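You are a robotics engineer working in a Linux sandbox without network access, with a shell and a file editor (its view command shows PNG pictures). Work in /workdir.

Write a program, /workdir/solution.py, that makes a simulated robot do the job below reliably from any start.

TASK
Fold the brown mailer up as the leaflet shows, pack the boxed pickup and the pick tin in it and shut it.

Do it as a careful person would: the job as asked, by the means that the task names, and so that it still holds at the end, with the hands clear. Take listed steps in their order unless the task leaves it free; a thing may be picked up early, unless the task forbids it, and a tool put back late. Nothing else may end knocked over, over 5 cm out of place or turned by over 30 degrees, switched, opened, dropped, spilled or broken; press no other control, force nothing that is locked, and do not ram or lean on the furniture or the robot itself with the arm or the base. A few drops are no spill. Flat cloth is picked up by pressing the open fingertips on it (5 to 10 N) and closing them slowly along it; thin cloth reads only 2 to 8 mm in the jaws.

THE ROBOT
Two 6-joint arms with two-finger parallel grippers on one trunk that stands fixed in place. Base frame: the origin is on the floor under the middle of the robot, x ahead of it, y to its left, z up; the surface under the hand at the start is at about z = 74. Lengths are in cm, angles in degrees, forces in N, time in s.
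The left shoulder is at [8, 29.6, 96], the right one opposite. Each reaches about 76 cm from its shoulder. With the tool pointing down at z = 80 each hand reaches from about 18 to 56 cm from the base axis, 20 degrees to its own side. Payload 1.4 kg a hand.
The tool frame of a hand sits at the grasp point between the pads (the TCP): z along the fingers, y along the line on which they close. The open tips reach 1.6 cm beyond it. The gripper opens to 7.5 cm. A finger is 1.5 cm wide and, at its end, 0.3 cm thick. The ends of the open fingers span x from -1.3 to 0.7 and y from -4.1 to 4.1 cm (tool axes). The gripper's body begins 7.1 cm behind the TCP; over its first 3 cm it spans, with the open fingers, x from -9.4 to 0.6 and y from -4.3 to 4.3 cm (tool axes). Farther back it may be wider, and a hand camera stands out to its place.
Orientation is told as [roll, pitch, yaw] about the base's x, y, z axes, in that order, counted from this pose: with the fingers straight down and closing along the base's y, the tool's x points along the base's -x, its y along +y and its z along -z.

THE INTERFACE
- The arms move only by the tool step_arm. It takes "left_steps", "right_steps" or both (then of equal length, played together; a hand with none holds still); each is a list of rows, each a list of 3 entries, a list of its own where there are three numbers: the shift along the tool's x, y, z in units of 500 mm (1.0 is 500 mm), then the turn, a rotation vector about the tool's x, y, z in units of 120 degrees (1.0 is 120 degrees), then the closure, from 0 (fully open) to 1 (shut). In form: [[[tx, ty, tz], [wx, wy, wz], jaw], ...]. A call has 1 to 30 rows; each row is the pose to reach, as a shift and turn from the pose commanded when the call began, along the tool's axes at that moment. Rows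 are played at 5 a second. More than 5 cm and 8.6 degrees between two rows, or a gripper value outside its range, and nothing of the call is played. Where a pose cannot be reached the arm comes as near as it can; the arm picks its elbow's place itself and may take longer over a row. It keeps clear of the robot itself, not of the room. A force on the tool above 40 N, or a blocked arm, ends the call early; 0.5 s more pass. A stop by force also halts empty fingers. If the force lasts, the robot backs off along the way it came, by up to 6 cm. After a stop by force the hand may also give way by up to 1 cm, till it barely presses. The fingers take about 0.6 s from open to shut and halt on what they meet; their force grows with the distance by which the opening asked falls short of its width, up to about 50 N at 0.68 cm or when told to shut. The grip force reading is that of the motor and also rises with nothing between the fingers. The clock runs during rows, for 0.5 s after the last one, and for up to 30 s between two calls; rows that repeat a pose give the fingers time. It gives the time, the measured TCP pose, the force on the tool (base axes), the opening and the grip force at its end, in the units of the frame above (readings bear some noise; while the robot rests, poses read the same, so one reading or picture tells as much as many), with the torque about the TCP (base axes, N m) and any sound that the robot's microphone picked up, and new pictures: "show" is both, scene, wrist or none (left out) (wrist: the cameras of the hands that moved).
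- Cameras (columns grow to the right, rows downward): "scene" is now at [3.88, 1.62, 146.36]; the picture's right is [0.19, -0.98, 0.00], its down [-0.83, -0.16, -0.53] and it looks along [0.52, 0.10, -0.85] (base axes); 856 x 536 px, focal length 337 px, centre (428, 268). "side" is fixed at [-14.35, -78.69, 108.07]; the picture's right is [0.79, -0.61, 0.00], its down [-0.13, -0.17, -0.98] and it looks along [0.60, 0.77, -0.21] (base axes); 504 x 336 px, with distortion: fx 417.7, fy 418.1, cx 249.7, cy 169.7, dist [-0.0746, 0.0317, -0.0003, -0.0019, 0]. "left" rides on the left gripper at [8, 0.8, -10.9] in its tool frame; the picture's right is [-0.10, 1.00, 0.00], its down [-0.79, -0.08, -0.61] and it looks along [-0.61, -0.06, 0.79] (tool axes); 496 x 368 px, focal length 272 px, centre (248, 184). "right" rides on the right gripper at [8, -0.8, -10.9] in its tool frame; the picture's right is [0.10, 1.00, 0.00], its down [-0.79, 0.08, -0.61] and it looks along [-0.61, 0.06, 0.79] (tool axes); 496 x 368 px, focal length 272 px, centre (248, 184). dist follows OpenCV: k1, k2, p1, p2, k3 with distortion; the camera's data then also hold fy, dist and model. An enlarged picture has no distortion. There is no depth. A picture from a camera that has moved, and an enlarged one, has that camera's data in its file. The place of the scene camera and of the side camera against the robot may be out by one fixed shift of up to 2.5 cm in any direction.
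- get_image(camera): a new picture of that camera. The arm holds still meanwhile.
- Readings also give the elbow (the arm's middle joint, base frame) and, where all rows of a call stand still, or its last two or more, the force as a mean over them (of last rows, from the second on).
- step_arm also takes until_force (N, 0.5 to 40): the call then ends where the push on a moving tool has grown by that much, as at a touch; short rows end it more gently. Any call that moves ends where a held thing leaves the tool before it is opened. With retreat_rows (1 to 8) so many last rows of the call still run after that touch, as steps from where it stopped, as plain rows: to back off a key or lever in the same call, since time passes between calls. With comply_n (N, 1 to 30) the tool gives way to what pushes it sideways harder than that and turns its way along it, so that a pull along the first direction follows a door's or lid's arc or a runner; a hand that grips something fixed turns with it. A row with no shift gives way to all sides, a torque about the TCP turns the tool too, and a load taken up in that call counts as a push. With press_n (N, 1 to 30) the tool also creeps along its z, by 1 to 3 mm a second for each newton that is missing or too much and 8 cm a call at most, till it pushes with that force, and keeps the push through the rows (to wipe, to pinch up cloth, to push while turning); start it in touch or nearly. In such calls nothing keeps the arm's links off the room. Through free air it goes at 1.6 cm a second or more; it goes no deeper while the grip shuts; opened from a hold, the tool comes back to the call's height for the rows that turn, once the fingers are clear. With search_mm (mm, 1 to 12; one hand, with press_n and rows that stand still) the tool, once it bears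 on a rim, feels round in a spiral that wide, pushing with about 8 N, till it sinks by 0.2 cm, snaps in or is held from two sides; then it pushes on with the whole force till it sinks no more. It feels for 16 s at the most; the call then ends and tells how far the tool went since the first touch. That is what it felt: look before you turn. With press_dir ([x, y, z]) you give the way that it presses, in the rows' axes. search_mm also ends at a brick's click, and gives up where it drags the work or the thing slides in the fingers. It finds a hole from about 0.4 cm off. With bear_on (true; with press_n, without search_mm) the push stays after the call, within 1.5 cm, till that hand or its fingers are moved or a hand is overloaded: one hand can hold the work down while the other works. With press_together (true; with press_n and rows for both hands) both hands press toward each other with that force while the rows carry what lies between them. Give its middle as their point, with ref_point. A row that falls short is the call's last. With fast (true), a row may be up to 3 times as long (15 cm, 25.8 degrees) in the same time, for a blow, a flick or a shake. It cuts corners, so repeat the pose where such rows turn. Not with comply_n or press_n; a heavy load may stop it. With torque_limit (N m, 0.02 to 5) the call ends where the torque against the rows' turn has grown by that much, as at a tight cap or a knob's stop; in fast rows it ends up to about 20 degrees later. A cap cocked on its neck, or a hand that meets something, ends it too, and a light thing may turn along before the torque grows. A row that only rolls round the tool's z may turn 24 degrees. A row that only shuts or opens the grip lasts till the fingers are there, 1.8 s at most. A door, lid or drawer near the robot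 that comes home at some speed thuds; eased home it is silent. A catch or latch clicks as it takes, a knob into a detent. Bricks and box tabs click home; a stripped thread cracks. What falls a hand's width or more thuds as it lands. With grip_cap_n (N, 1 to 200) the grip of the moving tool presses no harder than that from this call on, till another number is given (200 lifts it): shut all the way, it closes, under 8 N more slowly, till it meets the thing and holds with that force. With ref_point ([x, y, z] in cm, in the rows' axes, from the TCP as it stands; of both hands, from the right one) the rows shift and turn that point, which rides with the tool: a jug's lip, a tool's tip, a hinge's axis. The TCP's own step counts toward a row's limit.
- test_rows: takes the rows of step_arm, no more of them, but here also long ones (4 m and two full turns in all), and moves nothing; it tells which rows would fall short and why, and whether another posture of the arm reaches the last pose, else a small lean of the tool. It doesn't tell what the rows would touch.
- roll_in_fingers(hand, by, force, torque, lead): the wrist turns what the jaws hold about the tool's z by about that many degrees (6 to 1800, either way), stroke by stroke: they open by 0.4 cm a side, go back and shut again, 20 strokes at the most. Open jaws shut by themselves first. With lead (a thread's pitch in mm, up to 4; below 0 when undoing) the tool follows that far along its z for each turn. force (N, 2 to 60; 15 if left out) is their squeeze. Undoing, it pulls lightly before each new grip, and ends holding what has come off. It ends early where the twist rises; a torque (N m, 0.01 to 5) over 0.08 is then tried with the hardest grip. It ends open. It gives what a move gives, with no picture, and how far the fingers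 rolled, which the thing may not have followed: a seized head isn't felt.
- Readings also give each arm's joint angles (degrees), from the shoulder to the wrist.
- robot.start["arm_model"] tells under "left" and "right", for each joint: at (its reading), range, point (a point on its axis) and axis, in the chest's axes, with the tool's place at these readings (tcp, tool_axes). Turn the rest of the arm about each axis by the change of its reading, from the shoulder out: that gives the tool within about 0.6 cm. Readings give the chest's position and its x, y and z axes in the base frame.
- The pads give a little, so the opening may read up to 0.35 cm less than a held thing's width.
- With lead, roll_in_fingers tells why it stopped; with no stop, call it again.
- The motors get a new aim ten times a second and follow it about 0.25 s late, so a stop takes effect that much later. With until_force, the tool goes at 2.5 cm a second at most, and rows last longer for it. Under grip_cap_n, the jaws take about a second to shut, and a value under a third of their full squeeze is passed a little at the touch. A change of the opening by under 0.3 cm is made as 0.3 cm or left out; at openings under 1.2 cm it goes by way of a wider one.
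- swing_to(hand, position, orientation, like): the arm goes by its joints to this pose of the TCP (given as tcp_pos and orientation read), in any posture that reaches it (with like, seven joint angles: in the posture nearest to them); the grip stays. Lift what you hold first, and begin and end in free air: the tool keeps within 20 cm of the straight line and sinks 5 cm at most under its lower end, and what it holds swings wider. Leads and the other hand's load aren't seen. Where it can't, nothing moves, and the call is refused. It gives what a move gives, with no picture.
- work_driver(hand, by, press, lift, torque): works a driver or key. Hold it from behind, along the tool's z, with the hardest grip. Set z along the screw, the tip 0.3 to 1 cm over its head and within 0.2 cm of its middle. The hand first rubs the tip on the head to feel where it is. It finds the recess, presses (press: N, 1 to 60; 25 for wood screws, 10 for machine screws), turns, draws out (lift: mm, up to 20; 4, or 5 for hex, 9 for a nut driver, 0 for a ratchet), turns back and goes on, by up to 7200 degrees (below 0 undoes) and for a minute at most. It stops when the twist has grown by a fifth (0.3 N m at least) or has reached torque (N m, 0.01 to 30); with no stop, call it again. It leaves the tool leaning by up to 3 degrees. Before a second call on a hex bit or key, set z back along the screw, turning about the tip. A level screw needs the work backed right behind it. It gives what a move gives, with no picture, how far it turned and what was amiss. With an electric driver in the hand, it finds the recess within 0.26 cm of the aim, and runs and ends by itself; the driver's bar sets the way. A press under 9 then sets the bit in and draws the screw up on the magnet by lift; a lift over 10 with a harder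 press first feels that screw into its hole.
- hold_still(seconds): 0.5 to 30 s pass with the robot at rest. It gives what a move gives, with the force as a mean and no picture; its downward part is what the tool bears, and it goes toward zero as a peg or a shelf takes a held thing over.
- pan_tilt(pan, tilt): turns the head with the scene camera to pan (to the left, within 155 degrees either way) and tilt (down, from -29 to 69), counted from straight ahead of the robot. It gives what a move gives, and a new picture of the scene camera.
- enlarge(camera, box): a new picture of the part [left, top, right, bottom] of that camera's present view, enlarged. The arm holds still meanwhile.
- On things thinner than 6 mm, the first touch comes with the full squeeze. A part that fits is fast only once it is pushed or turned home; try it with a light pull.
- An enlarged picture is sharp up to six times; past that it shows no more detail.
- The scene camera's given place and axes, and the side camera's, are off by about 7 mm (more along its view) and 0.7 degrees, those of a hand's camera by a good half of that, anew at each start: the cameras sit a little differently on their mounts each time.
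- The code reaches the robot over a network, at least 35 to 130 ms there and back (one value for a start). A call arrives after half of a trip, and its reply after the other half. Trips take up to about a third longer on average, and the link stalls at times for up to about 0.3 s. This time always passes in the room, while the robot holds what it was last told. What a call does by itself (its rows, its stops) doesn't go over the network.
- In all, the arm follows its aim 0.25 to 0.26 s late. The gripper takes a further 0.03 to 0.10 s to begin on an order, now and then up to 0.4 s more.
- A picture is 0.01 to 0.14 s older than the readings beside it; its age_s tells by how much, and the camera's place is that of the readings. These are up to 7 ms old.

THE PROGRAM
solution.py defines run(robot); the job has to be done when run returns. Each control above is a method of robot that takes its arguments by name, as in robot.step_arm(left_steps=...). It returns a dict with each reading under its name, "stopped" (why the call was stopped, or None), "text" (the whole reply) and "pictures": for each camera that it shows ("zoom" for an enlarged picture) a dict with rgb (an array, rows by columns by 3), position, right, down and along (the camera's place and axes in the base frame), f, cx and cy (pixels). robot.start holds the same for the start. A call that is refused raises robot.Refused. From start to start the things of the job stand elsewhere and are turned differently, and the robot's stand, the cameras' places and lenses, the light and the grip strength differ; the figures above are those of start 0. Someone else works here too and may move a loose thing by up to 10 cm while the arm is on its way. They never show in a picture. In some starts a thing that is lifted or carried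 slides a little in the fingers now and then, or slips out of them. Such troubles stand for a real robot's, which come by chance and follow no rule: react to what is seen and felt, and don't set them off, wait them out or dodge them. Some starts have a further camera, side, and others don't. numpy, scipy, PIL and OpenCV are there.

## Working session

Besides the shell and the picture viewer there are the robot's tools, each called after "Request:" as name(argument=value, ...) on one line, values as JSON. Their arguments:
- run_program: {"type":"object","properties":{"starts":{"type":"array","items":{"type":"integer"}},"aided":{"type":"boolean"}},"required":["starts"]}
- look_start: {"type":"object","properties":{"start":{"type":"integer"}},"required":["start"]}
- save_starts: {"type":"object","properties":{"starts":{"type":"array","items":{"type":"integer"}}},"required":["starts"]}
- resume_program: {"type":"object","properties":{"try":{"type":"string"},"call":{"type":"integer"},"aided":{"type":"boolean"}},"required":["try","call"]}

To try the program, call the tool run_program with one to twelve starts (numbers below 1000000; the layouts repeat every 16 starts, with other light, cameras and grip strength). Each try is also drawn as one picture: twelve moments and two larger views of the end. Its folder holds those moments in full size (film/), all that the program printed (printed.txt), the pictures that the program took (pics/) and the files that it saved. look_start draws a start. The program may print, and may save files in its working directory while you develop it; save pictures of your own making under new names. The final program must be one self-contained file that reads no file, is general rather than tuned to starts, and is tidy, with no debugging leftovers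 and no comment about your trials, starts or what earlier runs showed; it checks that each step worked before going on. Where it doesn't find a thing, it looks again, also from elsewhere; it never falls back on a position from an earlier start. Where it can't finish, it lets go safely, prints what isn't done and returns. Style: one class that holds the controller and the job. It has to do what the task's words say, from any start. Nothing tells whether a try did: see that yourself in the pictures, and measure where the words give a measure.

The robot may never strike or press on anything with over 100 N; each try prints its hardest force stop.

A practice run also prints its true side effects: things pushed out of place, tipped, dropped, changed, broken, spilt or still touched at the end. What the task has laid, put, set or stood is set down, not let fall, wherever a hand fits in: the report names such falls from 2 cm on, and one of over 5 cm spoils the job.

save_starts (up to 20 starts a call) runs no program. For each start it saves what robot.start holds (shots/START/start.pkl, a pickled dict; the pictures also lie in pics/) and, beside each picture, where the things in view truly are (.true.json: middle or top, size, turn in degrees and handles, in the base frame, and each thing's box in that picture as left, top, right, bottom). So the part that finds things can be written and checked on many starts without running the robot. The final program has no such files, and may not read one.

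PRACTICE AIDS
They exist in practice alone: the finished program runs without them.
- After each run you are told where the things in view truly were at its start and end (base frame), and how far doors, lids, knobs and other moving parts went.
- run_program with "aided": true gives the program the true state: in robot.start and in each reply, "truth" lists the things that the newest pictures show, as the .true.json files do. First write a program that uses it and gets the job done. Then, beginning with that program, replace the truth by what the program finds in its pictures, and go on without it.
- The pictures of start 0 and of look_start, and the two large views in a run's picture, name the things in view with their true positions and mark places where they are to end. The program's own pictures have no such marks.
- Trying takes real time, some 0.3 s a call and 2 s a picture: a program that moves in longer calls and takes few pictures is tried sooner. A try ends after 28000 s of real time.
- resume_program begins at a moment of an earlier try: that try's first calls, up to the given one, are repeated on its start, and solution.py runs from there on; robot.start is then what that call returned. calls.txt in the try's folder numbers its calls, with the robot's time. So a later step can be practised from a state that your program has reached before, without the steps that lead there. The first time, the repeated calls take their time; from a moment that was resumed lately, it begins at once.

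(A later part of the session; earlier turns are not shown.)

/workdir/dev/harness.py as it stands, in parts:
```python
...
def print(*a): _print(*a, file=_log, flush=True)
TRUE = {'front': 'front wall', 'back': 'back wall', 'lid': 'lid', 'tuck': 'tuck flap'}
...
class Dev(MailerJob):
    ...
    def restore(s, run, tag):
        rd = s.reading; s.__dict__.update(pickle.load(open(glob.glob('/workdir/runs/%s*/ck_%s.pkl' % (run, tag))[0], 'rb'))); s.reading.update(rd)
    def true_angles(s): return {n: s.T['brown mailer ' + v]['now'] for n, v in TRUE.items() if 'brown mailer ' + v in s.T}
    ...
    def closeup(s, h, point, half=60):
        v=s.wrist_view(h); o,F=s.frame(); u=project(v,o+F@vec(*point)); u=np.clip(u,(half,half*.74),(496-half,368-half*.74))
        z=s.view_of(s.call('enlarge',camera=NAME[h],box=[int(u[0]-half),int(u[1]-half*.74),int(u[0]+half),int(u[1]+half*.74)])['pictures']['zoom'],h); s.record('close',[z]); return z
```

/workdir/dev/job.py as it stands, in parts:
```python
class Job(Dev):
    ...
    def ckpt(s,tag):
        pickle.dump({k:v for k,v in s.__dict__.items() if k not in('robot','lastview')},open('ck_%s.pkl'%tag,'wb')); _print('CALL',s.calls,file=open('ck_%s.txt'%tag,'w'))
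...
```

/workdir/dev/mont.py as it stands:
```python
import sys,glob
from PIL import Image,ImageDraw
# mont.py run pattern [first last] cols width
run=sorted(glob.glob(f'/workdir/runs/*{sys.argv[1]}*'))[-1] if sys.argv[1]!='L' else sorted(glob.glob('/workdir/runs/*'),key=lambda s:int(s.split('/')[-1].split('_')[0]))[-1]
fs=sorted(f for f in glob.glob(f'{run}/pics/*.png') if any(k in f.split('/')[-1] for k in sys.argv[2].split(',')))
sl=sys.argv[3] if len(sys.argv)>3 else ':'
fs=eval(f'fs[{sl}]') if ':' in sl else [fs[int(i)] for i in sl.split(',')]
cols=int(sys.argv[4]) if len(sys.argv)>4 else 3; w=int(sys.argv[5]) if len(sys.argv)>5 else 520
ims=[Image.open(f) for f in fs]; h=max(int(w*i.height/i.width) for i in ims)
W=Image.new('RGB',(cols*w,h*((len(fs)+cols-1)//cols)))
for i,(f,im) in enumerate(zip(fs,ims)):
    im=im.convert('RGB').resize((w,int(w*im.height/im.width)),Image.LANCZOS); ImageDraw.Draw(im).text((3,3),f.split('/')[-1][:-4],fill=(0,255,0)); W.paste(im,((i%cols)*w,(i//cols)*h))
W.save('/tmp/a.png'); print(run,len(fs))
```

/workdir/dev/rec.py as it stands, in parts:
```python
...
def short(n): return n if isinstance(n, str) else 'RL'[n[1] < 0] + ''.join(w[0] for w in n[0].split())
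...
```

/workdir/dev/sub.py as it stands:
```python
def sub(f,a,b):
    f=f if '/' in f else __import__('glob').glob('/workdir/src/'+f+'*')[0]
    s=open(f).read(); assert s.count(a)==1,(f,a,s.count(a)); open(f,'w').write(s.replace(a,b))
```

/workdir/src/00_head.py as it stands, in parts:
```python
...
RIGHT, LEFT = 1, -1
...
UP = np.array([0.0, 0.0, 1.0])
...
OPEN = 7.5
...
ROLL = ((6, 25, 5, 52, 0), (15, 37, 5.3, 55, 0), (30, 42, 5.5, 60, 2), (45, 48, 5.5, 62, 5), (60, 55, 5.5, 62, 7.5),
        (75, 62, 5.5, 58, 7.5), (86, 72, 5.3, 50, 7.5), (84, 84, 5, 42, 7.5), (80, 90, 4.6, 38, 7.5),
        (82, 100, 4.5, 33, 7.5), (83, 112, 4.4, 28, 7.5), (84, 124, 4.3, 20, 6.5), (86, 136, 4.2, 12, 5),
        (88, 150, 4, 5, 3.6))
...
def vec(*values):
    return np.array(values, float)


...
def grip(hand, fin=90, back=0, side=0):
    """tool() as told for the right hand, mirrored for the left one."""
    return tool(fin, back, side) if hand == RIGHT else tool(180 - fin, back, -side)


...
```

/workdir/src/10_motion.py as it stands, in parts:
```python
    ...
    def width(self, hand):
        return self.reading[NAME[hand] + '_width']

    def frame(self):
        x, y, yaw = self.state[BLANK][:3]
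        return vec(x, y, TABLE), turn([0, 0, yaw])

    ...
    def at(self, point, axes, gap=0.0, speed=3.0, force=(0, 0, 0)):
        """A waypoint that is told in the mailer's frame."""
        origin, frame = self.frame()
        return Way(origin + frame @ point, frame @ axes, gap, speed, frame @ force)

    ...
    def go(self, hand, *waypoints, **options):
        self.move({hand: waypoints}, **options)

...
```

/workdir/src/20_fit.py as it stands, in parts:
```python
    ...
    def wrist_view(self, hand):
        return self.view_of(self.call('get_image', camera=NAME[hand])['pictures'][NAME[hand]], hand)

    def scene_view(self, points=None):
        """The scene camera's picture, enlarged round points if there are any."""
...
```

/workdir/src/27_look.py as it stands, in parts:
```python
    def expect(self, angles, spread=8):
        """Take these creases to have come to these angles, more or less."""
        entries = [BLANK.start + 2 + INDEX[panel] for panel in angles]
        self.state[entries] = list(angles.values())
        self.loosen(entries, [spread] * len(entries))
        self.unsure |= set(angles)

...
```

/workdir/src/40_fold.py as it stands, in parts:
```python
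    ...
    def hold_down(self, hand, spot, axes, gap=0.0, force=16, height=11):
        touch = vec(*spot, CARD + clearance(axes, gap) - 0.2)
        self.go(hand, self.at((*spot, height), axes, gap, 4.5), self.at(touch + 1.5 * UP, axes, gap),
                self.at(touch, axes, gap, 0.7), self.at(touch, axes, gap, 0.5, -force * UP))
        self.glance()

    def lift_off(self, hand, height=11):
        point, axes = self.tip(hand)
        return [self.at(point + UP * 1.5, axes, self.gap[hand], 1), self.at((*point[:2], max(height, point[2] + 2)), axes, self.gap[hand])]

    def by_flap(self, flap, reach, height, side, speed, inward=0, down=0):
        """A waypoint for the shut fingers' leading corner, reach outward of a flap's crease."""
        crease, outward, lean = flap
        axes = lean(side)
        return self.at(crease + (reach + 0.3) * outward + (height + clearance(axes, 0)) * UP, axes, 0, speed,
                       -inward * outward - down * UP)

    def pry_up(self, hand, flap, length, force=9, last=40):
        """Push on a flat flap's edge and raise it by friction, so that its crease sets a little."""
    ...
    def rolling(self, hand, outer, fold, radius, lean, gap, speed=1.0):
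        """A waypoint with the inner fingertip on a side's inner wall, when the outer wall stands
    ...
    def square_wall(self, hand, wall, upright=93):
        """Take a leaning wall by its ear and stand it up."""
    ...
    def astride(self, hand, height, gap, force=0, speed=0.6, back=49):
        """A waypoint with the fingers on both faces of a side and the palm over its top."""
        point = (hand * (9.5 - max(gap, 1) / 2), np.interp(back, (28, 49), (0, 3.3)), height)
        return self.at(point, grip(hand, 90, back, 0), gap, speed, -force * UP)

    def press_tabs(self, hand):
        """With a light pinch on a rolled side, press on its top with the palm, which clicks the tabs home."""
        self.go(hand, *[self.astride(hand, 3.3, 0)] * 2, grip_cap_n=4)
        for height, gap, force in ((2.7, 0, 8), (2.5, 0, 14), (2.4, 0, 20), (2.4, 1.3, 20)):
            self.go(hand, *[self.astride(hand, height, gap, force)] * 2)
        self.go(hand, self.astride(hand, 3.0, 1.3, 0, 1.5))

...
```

```bash
cd /workdir; cat > dev/r.py <<'E'
def run(robot):
    d=Job(robot); d.restore('073_start13','sq'); h=RIGHT
    d.go(h,d.at((11,0,10),grip(h,180,38,0),OPEN))
    d.watch=['front','back',('front ear',-1),('back ear',-1)]; d.watching=('pull',)
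    def E(z,gap,x,y,F=0,sp=.5): return d.at((-x*h,y,z),grip(-h,180,0,0),gap,sp,-F*UP)
    def pull(x,y,F):
        for w in ([E(6.8,7.5,x,y)],[E(6.8,7.5,x,y,F)]*2,[E(6.65,6.5,x,y,F,.15)],[E(6.45,5.4,x,y,F,.15)],[E(6.3,4.6,x,y,F,.15)],[E(6.8,7.5,x,y,3)]):
            d.go(-h,*w,grip_cap_n=20); d.closeup(h,(-9,0,6),70)
    x,y,F=9,0,14
    d.go(-h,E(11,7.5,x,y,0,3),E(8,7.5,x,y,0,2))
    pull(x,y,F)
    d.go(-h,*d.lift_off(-h,13))
E
dev/mk r
```

```text
(no output)
```

Request:
resume_program(try="073_start13", call=206, aided=true)

```text
start 13: the program ran to its end; ended at 414 s after 27 calls; force stops 0; side effects: none; picture: runs/076_start13/film.png
truly, at the start (base frame, cm): brown mailer middle [35.2, -3.3, 74.1], turned -79.0 degrees; boxed pickup middle [46.8, 24.4, 75.3], turned -12.0 degrees; brown mailer inside top [35.6, -3.2, 74.3], turned -79.0 degrees; pick tin middle [36.5, -35.6, 74.8], turned 139.0 degrees; brown mailer left outer wall middle [32.9, 9.3, 74.1], turned to -0.0 degrees (shut 90.0, open 0.0); brown mailer left wall top middle [32.2, 13.0, 74.1], turned to 0.0 degrees (shut 90.0, open 0.0); brown mailer left front ear middle [24.3, 6.4, 74.1], turned to -0.0 degrees (shut 90.0, open 0.0); brown mailer left inner wall middle [31.5, 16.6, 74.1], turned to 0.0 degrees (shut 90.0, open 0.0); brown mailer left back ear middle [41.9, 9.6, 74.1], turned to 0.0 degrees (shut 90.0, open 0.0); brown mailer front wall middle [26.3, -5.0, 74.1], turned to 0.0 degrees (shut 90.0, open 0.0); brown mailer back wall middle [44.2, -1.6, 74.1], turned to -0.0 degrees (shut 90.0, open 0.0); brown mailer right wall top middle [38.3, -19.6, 74.1], turned to 0.0 degrees (shut 90.0, open 0.0); brown mailer right inner wall middle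 [38.9, -23.3, 74.1], turned to 0.0 degrees (shut 90.0, open 0.0); brown mailer right front ear middle [28.5, -16.3, 74.1], turned to -0.0 degrees (shut 90.0, open 0.0); brown mailer right outer wall middle [37.6, -15.9, 74.1], turned to -0.0 degrees (shut 90.0, open 0.0); brown mailer left lid wing middle [51.0, 10.6, 74.1], turned to 0.0 degrees (shut 90.0, open 0.0)
truly, at the end (base frame, cm): brown mailer middle [38.7, -0.1, 74.1], turned -86.0 degrees; boxed pickup middle [41.4, 42.5, 75.3], turned 20.0 degrees; brown mailer inside top [39.1, 0.0, 74.3], turned -86.0 degrees; pick tin middle [41.5, -40.0, 74.8], turned 129.0 degrees; brown mailer left lid wing middle [46.6, 11.3, 86.1], turned to -0.3 degrees (shut 90.0, open 0.0); brown mailer right lid wing middle [47.5, -10.2, 86.3], turned to 12.6 degrees (shut 90.0, open 0.0); brown mailer right front ear middle [34.9, -9.3, 78.1], turned to 89.6 degrees (shut 90.0, open 0.0); brown mailer right back ear middle [43.3, -9.0, 78.0], turned to 83.7 degrees (shut 90.0, open 0.0); brown mailer left back ear middle [42.1, 9.6, 78.0], turned to 80.7 degrees (shut 90.0, open 0.0); brown mailer right outer wall middle [39.6, -12.8, 74.1], turned to -0.0 degrees (shut 90.0, open 0.0); brown mailer left front ear middle [33.7, 8.7, 78.1], turned to 89.1 degrees (shut 90.0, open 0.0); brown mailer right wall top middle [39.8, -16.6, 74.2], turned to 0.3 degrees (shut 90.0, open 0.0); brown mailer lid middle [47.3, 0.5, 86.2], turned to -0.3 degrees (shut 90.0, open 0.0); brown mailer right inner wall middle [40.1, -20.3, 74.2], turned to -0.0 degrees (shut 90.0, open 0.0); brown mailer left outer wall middle [37.8, 12.7, 74.2], turned to 0.2 degrees (shut 90.0, open 0.0); brown mailer tuck flap middle [49.5, 0.7, 94.5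], turned to -1.2 degrees (shut 90.0, open 0.0)
truly, parts that move: brown mailer left outer wall turns from 90 (shut) to 0 (open) degrees: -0 at the start, -0 to 0.2 on the way, 0.2 at the end; brown mailer left wall top turns from 90 (shut) to 0 (open) degrees: 0 at the start, 0 to 0.5 on the way, 0.5 at the end; brown mailer left front ear turns from 90 (shut) to 0 (open) degrees: -0 at the start, -0 to 90.6 on the way, 89.1 at the end; brown mailer left inner wall turns from 90 (shut) to 0 (open) degrees: 0 at the start, 0 to 0 on the way, 0 at the end; brown mailer left back ear turns from 90 (shut) to 0 (open) degrees: 0 at the start, 0 to 84.8 on the way, 80.7 at the end; brown mailer front wall turns from 90 (shut) to 0 (open) degrees: 0 at the start, 0 to 78.5 on the way, 78.5 at the end; brown mailer back wall turns from 90 (shut) to 0 (open) degrees: -0 at the start, -0 to 92.4 on the way, 75.3 at the end; brown mailer right wall top turns from 90 (shut) to 0 (open) degrees: 0 at the start, 0 to 0.3 on the way, 0.3 at the end
```

```bash
cd /workdir; dev/l; python3 dev/mont.py L zoom 1::2 3 520
```

```text
== runs/076_start13
   210 pull:1544 L [-9.2 -0.   7. ] F [2. 3. 4.] w 7.49 front=78 back=79 Lfe=91 Lbe=81 off -0.5 -0.4 0 
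   214 pull:1544 L [-9.3 -0.2  6.8] F [-1. -4. 17.] w 7.46 front=78 back=80 Lfe=90 Lbe=80 off -0.5 -0.4 0 
   218 pull:1544 L [-9.4 -0.2  6.6] F [-1. -4. 19.] w 6.5 front=78 back=84 Lfe=90 Lbe=80 off -0.5 -0.4 0 
   222 pull:1544 L [-9.4 -0.2  6.5] F [ 1. -3. 18.] w 5.5 front=78 back=89 Lfe=90 Lbe=80 off -0.3 -0.3 1 
   226 pull:1544 L [-9.3 -0.1  6.3] F [ 2. -1. 18.] w 4.54 front=78 back=92 Lfe=90 Lbe=79 off -0.2 -0.1 2 
   230 pull:1544 L [-9.3  0.4  6.9] F [-3. -3.  5.] w 7.49 front=78 back=75 Lfe=89 Lbe=80 off -0.2 -0.1 2 
/workdir/runs/076_start13 6
```

View /tmp/a.png

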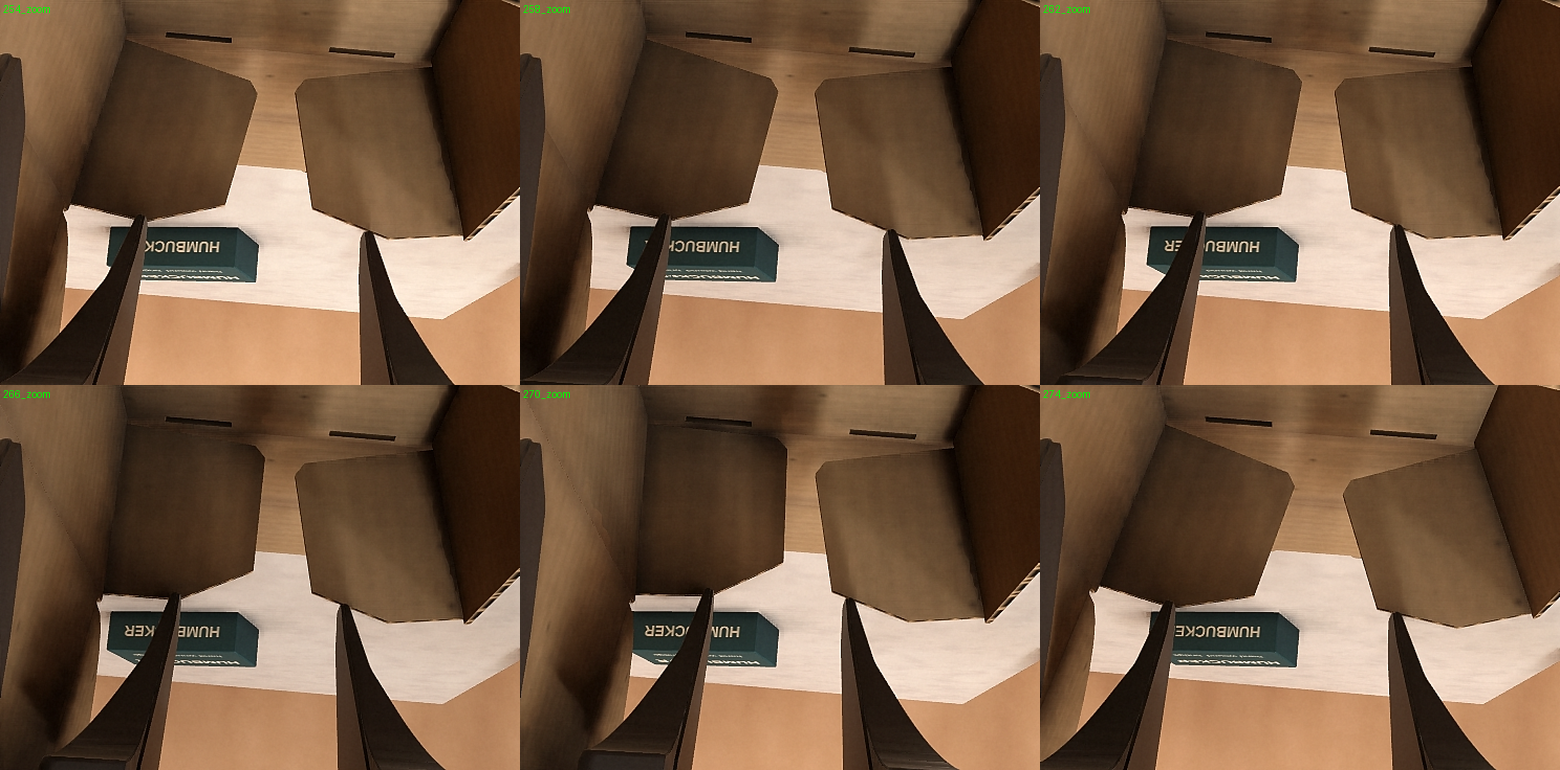

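```bash
cd /workdir
cat > dev/r.py <<'E'
def run(robot):
    d=Job(robot); d.restore('073_start13','sq'); h=hand=RIGHT; self=d
    d.hold_down(-h,(-4.3*h,0),grip(-h,90,30,12),0,20,13)
    flap = (vec(16.3 * hand, 0, 0), vec(hand, 0, 0), lambda side: grip(hand, 90, 15, side))
    self.go(hand, self.by_flap(flap, 8, 9, 0, 4.5)); self.pry_up(hand, flap, 7.28, 9, 52)
    self.go(hand, self.by_flap(flap, 8.5, 1.5, 40, 2), self.by_flap(flap, 8.2, 0.1, 40, 0.7), self.by_flap(flap, 5.5, 0.1, 48, 0.7),
                *[self.rolling(hand, *stage) for stage in ROLL], grip_cap_n=20)
    self.go(hand, self.astride(hand, 3.8, 2.6, 0, 1.5), self.astride(hand, 3.5, 2.2))
    d.go(-h,*d.lift_off(-h,12)); d.expect({(p,h):a for p,a in (('outer',90),('top',60),('inner',100))}); d.ckpt('curl'); print('curl',d.calls)
    def show(t):
        d.fresh=set(); d.scene_view(d.frame()[0]+vec([-12,-22,0],[22,22,0],[0,0,16])); d.wrist_view(-h); a=d.true_angles(); print('  ',t,'w',d.width(h),' '.join('%s%s=%.0f'%(short(n),'' if 'brown mailer '+TRUE[n] in d.fresh else '?',a[n]) for n in (('top',1),('inner',1),'front','back')))
    show('curl')
    for cap,gap in ((4,0),(6,0),(8,0),(200,1.15),(200,.9),(12,0)):
        print(cap,gap); d.go(h,*[d.astride(h,3.5,gap)]*8,grip_cap_n=cap); show('pinch')
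        for wall in ('back','front'): d.square_wall(-h,wall,95); show(wall)
        d.go(h,*[d.astride(h,3.5,2.2)]*3); show('open')
E
dev/mk r
```

```text
(no output)
```

Request:
resume_program(try="073_start13", call=206, aided=true)

```text
start 13: the program ran to its end; ended at 564 s after 121 calls; force stops 0; side effects: spares box right side is still touched; spares box right inner is still touched; picture: runs/077_start13/film.png
truly, at the start (base frame, cm): brown mailer middle [35.2, -3.3, 74.1], turned -79.0 degrees; boxed pickup middle [46.8, 24.4, 75.3], turned -12.0 degrees; brown mailer inside top [35.6, -3.2, 74.3], turned -79.0 degrees; pick tin middle [36.5, -35.6, 74.8], turned 139.0 degrees; brown mailer left outer wall middle [32.9, 9.3, 74.1], turned to -0.0 degrees (shut 90.0, open 0.0); brown mailer left wall top middle [32.2, 13.0, 74.1], turned to 0.0 degrees (shut 90.0, open 0.0); brown mailer left front ear middle [24.3, 6.4, 74.1], turned to -0.0 degrees (shut 90.0, open 0.0); brown mailer left inner wall middle [31.5, 16.6, 74.1], turned to 0.0 degrees (shut 90.0, open 0.0); brown mailer left back ear middle [41.9, 9.6, 74.1], turned to 0.0 degrees (shut 90.0, open 0.0); brown mailer front wall middle [26.3, -5.0, 74.1], turned to 0.0 degrees (shut 90.0, open 0.0); brown mailer back wall middle [44.2, -1.6, 74.1], turned to -0.0 degrees (shut 90.0, open 0.0); brown mailer right wall top middle [38.3, -19.6, 74.1], turned to 0.0 degrees (shut 90.0, open 0.0); brown mailer right inner wall middle [38.9, -23.3, 74.1], turned to 0.0 degrees (shut 90.0, open 0.0); brown mailer right front ear middle [28.5, -16.3, 74.1], turned to -0.0 degrees (shut 90.0, open 0.0); brown mailer right outer wall middle [37.6, -15.9, 74.1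], turned to -0.0 degrees (shut 90.0, open 0.0); brown mailer left lid wing middle [51.0, 10.6, 74.1], turned to 0.0 degrees (shut 90.0, open 0.0)
truly, at the end (base frame, cm): brown mailer middle [38.4, -0.1, 74.2], turned -88.0 degrees; boxed pickup middle [41.4, 42.5, 75.3], turned 20.0 degrees; brown mailer inside top [38.8, 0.0, 74.3], turned -88.0 degrees; brown mailer right back ear middle [42.2, -8.9, 77.8], turned to 89.4 degrees (shut 90.0, open 0.0); brown mailer right inner wall middle [38.6, -7.9, 78.3], turned to 112.1 degrees (shut 90.0, open 0.0); brown mailer right outer wall middle [38.7, -9.4, 77.7], turned to 89.3 degrees (shut 90.0, open 0.0); brown mailer right wall top middle [38.7, -9.2, 81.4], turned to 50.3 degrees (shut 90.0, open 0.0); brown mailer right front ear middle [35.1, -9.2, 77.8], turned to 89.4 degrees (shut 90.0, open 0.0); brown mailer left front ear middle [34.6, 8.9, 77.7], turned to 89.4 degrees (shut 90.0, open 0.0); brown mailer right lid wing middle [45.3, -10.5, 86.6], turned to 9.1 degrees (shut 90.0, open 0.0); brown mailer back wall middle [44.4, 0.2, 77.6], turned to 83.3 degrees (shut 90.0, open 0.0); brown mailer left lid wing middle [45.0, 11.0, 86.4], turned to -0.3 degrees (shut 90.0, open 0.0); brown mailer left back ear middle [41.6, 9.3, 77.7], turned to 84.7 degrees (shut 90.0, open 0.0); brown mailer front wall middle [32.3, -0.2, 77.6], turned to 83.3 degrees (shut 90.0, open 0.0); brown mailer lid middle [45.3, 0.2, 86.5], turned to 1.4 degrees (shut 90.0, open 0.0); brown mailer left outer wall middle [38.0, 12.7, 74.1], turned to 0.3 degrees (shut 90.0, open 0.0)
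truly, parts that move: brown mailer left outer wall turns from 90 (shut) to 0 (open) degrees: -0 at the start, -0.1 to 0.4 on the way, 0.3 at the end; brown mailer left wall top turns from 90 (shut) to 0 (open) degrees: 0 at the start, 0 to 0.5 on the way, 0.3 at the end; brown mailer left front ear turns from 90 (shut) to 0 (open) degrees: -0 at the start, -0 to 90.6 on the way, 89.4 at the end; brown mailer left inner wall turns from 90 (shut) to 0 (open) degrees: 0 at the start, 0 to 0 on the way, 0 at the end; brown mailer left back ear turns from 90 (shut) to 0 (open) degrees: 0 at the start, 0 to 90.9 on the way, 84.7 at the end; brown mailer front wall turns from 90 (shut) to 0 (open) degrees: 0 at the start, 0 to 91.3 on the way, 83.3 at the end; brown mailer back wall turns from 90 (shut) to 0 (open) degrees: -0 at the start, -0 to 90.7 on the way, 83.3 at the end; brown mailer right wall top turns from 90 (shut) to 0 (open) degrees: 0 at the start, 0 to 60.6 on the way, 50.3 at the end
```

```bash
cd /workdir; dev/l
```

```text
== runs/077_start13
curl 216
   curl w 2.27 Rt=37 Ri=123 front=78 back=79
4 0
   pinch w 2.24 Rt=38 Ri=123 front=79 back=79
   back w 1.89 Rt=42 Ri=123 front=79 back=87
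   front w 1.86 Rt=44 Ri=122 front=80 back=83
   open w 2.18 Rt=41 Ri=122 front=80 back=83
6 0
   pinch w 1.41 Rt=49 Ri=122 front=80 back=83
   back w 1.02 Rt=57 Ri=121 front=80 back=83
   front w 0.83 Rt=59 Ri=120 front=81 back=83
   open w 1.98 Rt=49 Ri=116 front=81 back=82
8 0
   pinch w 0.96 Rt=57 Ri=121 front=81 back=81
   back w 0.9 Rt=60 Ri=119 front=81 back=82
   front w 0.9 Rt=60 Ri=119 front=82 back=82
   open w 2.21 Rt=51 Ri=112 front=82 back=82
200 1.15
   pinch w 1.15 Rt=56 Ri=120 front=81 back=82
   back w 1.12 Rt=57 Ri=120 front=81 back=87
   front w 1.12 Rt=57 Ri=120 front=91 back=84
   open w 2.24 Rt=49 Ri=113 front=83 back=83
200 0.9
  STOP 291 run:1550 stopped in row 6 (right hand): the held thing left the tool; the comma
   pinch w 0.96 Rt=58 Ri=120 front=83 back=83
   back w 0.93 Rt=60 Ri=119 front=83 back=84
   front w 0.93 Rt=60 Ri=119 front=87 back=84
   open w 2.24 Rt=50 Ri=112 front=84 back=84
12 0
   pinch w 0.9 Rt=59 Ri=121 front=84 back=84
   back w 0.9 Rt=60 Ri=119 front=84 back=84
   front w 0.9 Rt=61 Ri=119 front=86 back=84
   open w 2.21 Rt=50 Ri=112 front=83 back=83
```

```bash
cd /workdir; python3 - <<'E'
import sys; sys.path.insert(0,'dev')
from sub import sub
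sub('40',"else 103 - angle, 0)","else 114 - max(angle, 76), 0)")
E
cat > dev/r.py <<'E'
def run(robot):
    d=Job(robot); d.restore('077_start13','curl'); h=hand=RIGHT; self=d
    def show(t):
        d.fresh=set(); d.scene_view(d.frame()[0]+vec([-12,-22,0],[22,22,0],[0,0,16])); d.wrist_view(-h); a=d.true_angles(); return ' | %s w %.2f '%(t,d.width(h))+' '.join('%s%.0f'%('' if 'brown mailer '+TRUE[n] in d.fresh else '?',a[n]) for n in (('top',1),('inner',1),'front','back'))
    for gap in (1.2,1.5,1.35,1.05,1.2):
        d.go(h,*[d.astride(h,3.5,2.8)]*3); o=show('open')
        d.go(h,*[d.astride(h,3.5,0)]*6,grip_cap_n=12); o+=show('pinch')
        d.go(h,*[d.astride(h,3.5,gap)]*4); o+=show('relax')
        for wall in ('front','back'): d.square_wall(-h,wall,95); o+=show(wall)
        print(gap,o)
    d.watch=[(n,1) for n in ('outer','top','inner')]+['front','back']; d.watching=('press_tabs',)
    d.press_tabs(h)
E
dev/mk r
```

```text
(no output)
```

Request:
resume_program(try="077_start13", call=216, aided=true)

```text
start 13: the program ran to its end; ended at 555 s after 118 calls; force stops 0; side effects: spares box right side is still touched; spares box right inner is still touched; picture: runs/078_start13/film.png
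truly, at the start (base frame, cm): brown mailer middle [35.2, -3.3, 74.1], turned -79.0 degrees; boxed pickup middle [46.8, 24.4, 75.3], turned -12.0 degrees; brown mailer inside top [35.6, -3.2, 74.3], turned -79.0 degrees; pick tin middle [36.5, -35.6, 74.8], turned 139.0 degrees; brown mailer left outer wall middle [32.9, 9.3, 74.1], turned to -0.0 degrees (shut 90.0, open 0.0); brown mailer left wall top middle [32.2, 13.0, 74.1], turned to 0.0 degrees (shut 90.0, open 0.0); brown mailer left front ear middle [24.3, 6.4, 74.1], turned to -0.0 degrees (shut 90.0, open 0.0); brown mailer left inner wall middle [31.5, 16.6, 74.1], turned to 0.0 degrees (shut 90.0, open 0.0); brown mailer left back ear middle [41.9, 9.6, 74.1], turned to 0.0 degrees (shut 90.0, open 0.0); brown mailer front wall middle [26.3, -5.0, 74.1], turned to 0.0 degrees (shut 90.0, open 0.0); brown mailer back wall middle [44.2, -1.6, 74.1], turned to -0.0 degrees (shut 90.0, open 0.0); brown mailer right wall top middle [38.3, -19.6, 74.1], turned to 0.0 degrees (shut 90.0, open 0.0); brown mailer right inner wall middle [38.9, -23.3, 74.1], turned to 0.0 degrees (shut 90.0, open 0.0); brown mailer right front ear middle [28.5, -16.3, 74.1], turned to -0.0 degrees (shut 90.0, open 0.0); brown mailer right outer wall middle [37.6, -15.9, 74.1], turned to -0.0 degrees (shut 90.0, open 0.0); brown mailer left lid wing middle [51.0, 10.6, 74.1], turned to 0.0 degrees (shut 90.0, open 0.0)
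truly, at the end (base frame, cm): brown mailer middle [38.2, 0.0, 74.2], turned -89.0 degrees; boxed pickup middle [41.4, 42.5, 75.3], turned 20.0 degrees; brown mailer inside top [38.6, 0.0, 74.4], turned -89.0 degrees; brown mailer right inner wall middle [38.4, -8.5, 78.1], turned to 112.5 degrees (shut 90.0, open 0.0); brown mailer right outer wall middle [38.4, -9.3, 77.8], turned to 89.9 degrees (shut 90.0, open 0.0); brown mailer right wall top middle [38.4, -9.0, 81.4], turned to 63.2 degrees (shut 90.0, open 0.0); brown mailer left lid wing middle [44.8, 11.0, 86.5], turned to -0.3 degrees (shut 90.0, open 0.0); brown mailer right front ear middle [34.8, -9.1, 78.0], turned to 89.5 degrees (shut 90.0, open 0.0); brown mailer left back ear middle [41.6, 9.3, 77.7], turned to 84.7 degrees (shut 90.0, open 0.0); brown mailer back wall middle [44.3, 0.1, 77.7], turned to 83.5 degrees (shut 90.0, open 0.0); brown mailer right lid wing middle [44.8, -10.5, 86.7], turned to 10.5 degrees (shut 90.0, open 0.0); brown mailer left front ear middle [34.4, 9.0, 77.8], turned to 87.5 degrees (shut 90.0, open 0.0); brown mailer lid middle [45.0, 0.2, 86.6], turned to 2.7 degrees (shut 90.0, open 0.0); brown mailer front wall middle [32.1, -0.1, 77.6], turned to 81.7 degrees (shut 90.0, open 0.0); brown mailer left outer wall middle [37.9, 12.8, 74.1], turned to 0.5 degrees (shut 90.0, open 0.0); brown mailer tuck flap middle [45.6, 0.3, 95.1], turned to 0.0 degrees (shut 90.0, open 0.0)
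truly, parts that move: brown mailer left outer wall turns from 90 (shut) to 0 (open) degrees: -0 at the start, -0.2 to 0.7 on the way, 0.5 at the end; brown mailer left wall top turns from 90 (shut) to 0 (open) degrees: 0 at the start, 0 to 0.5 on the way, 0.3 at the end; brown mailer left front ear turns from 90 (shut) to 0 (open) degrees: -0 at the start, -0 to 90.6 on the way, 87.5 at the end; brown mailer left inner wall turns from 90 (shut) to 0 (open) degrees: 0 at the start, 0 to 0 on the way, 0 at the end; brown mailer left back ear turns from 90 (shut) to 0 (open) degrees: 0 at the start, 0 to 92.6 on the way, 84.7 at the end; brown mailer front wall turns from 90 (shut) to 0 (open) degrees: 0 at the start, 0 to 91.3 on the way, 81.7 at the end; brown mailer back wall turns from 90 (shut) to 0 (open) degrees: -0 at the start, -0 to 88.4 on the way, 83.5 at the end; brown mailer right wall top turns from 90 (shut) to 0 (open) degrees: 0 at the start, 0 to 68.2 on the way, 63.2 at the end
```

```bash
cd /workdir; dev/l
```

```text
== runs/078_start13
1.2  | open w 2.78 33 122 78 79 | pinch w 1.92 41 123 79 79 | relax w 1.66 45 123 79 79 | front w 1.31 52 121 80 80 | back w 1.25 54 120 81 81
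1.5  | open w 2.82 43 112 80 80 | pinch w 0.96 55 123 80 80 | relax w 1.54 50 120 80 80 | front w 1.38 51 121 83 81 | back w 1.34 52 121 82 83
1.35  | open w 2.82 44 110 80 82 | pinch w 1.09 53 123 80 82 | relax w 1.38 52 121 80 82 | front w 1.38 52 121 82 82 | back w 1.38 52 121 84 85
  STOP 296 square_wall:1021 stopped in row 1 (right hand): the held thing left the tool; the comma
1.05  | open w 2.82 44 111 82 83 | pinch w 1.06 55 122 82 82 | relax w 0.90 54 118 82 82 | front w 1.06 57 120 86 82 | back w 1.06 57 120 85 83
1.2  | open w 2.78 46 110 82 83 | pinch w 0.99 56 122 82 82 | relax w 1.02 57 120 82 82 | front w 1.09 56 120 82 82 | back w 1.06 57 120 82 88
   324 press_tabs:1033 R [9.  3.3 3.4] F [-0. -0.  3.] w 0.83 Ro=90 Rt=59 Ri=121 front=82 back=88 off -0.0 -0.5 0 
   326 press_tabs:1035 R [9.  3.6 3.2] F [ 0. -5. 19.] w 0.86 Ro=90 Rt=60 Ri=120 front=82 back=88 off -0.1 -0.3 0 
   328 press_tabs:1035 R [9.1 3.5 2.8] F [ 1. -8. 24.] w 0.86 Ro=90 Rt=60 Ri=119 front=82 back=88  
   330 press_tabs:1035 R [9.4 3.2 2.3] F [-0. -6. 25.] w 0.86 Ro=90 Rt=61 Ri=119 front=82 back=88  
   332 press_tabs:1035 R [9.3 2.7 1.8] F [ 0. -2. 24.] w 1.25 Ro=90 Rt=68 Ri=108 front=82 back=85  
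   334 press_tabs:1036 R [9.  3.3 2.8] F [-0.  0. -3.] w 1.28 Ro=90 Rt=63 Ri=112 front=82 back=84 off -0.0 -0.3 -1 
```

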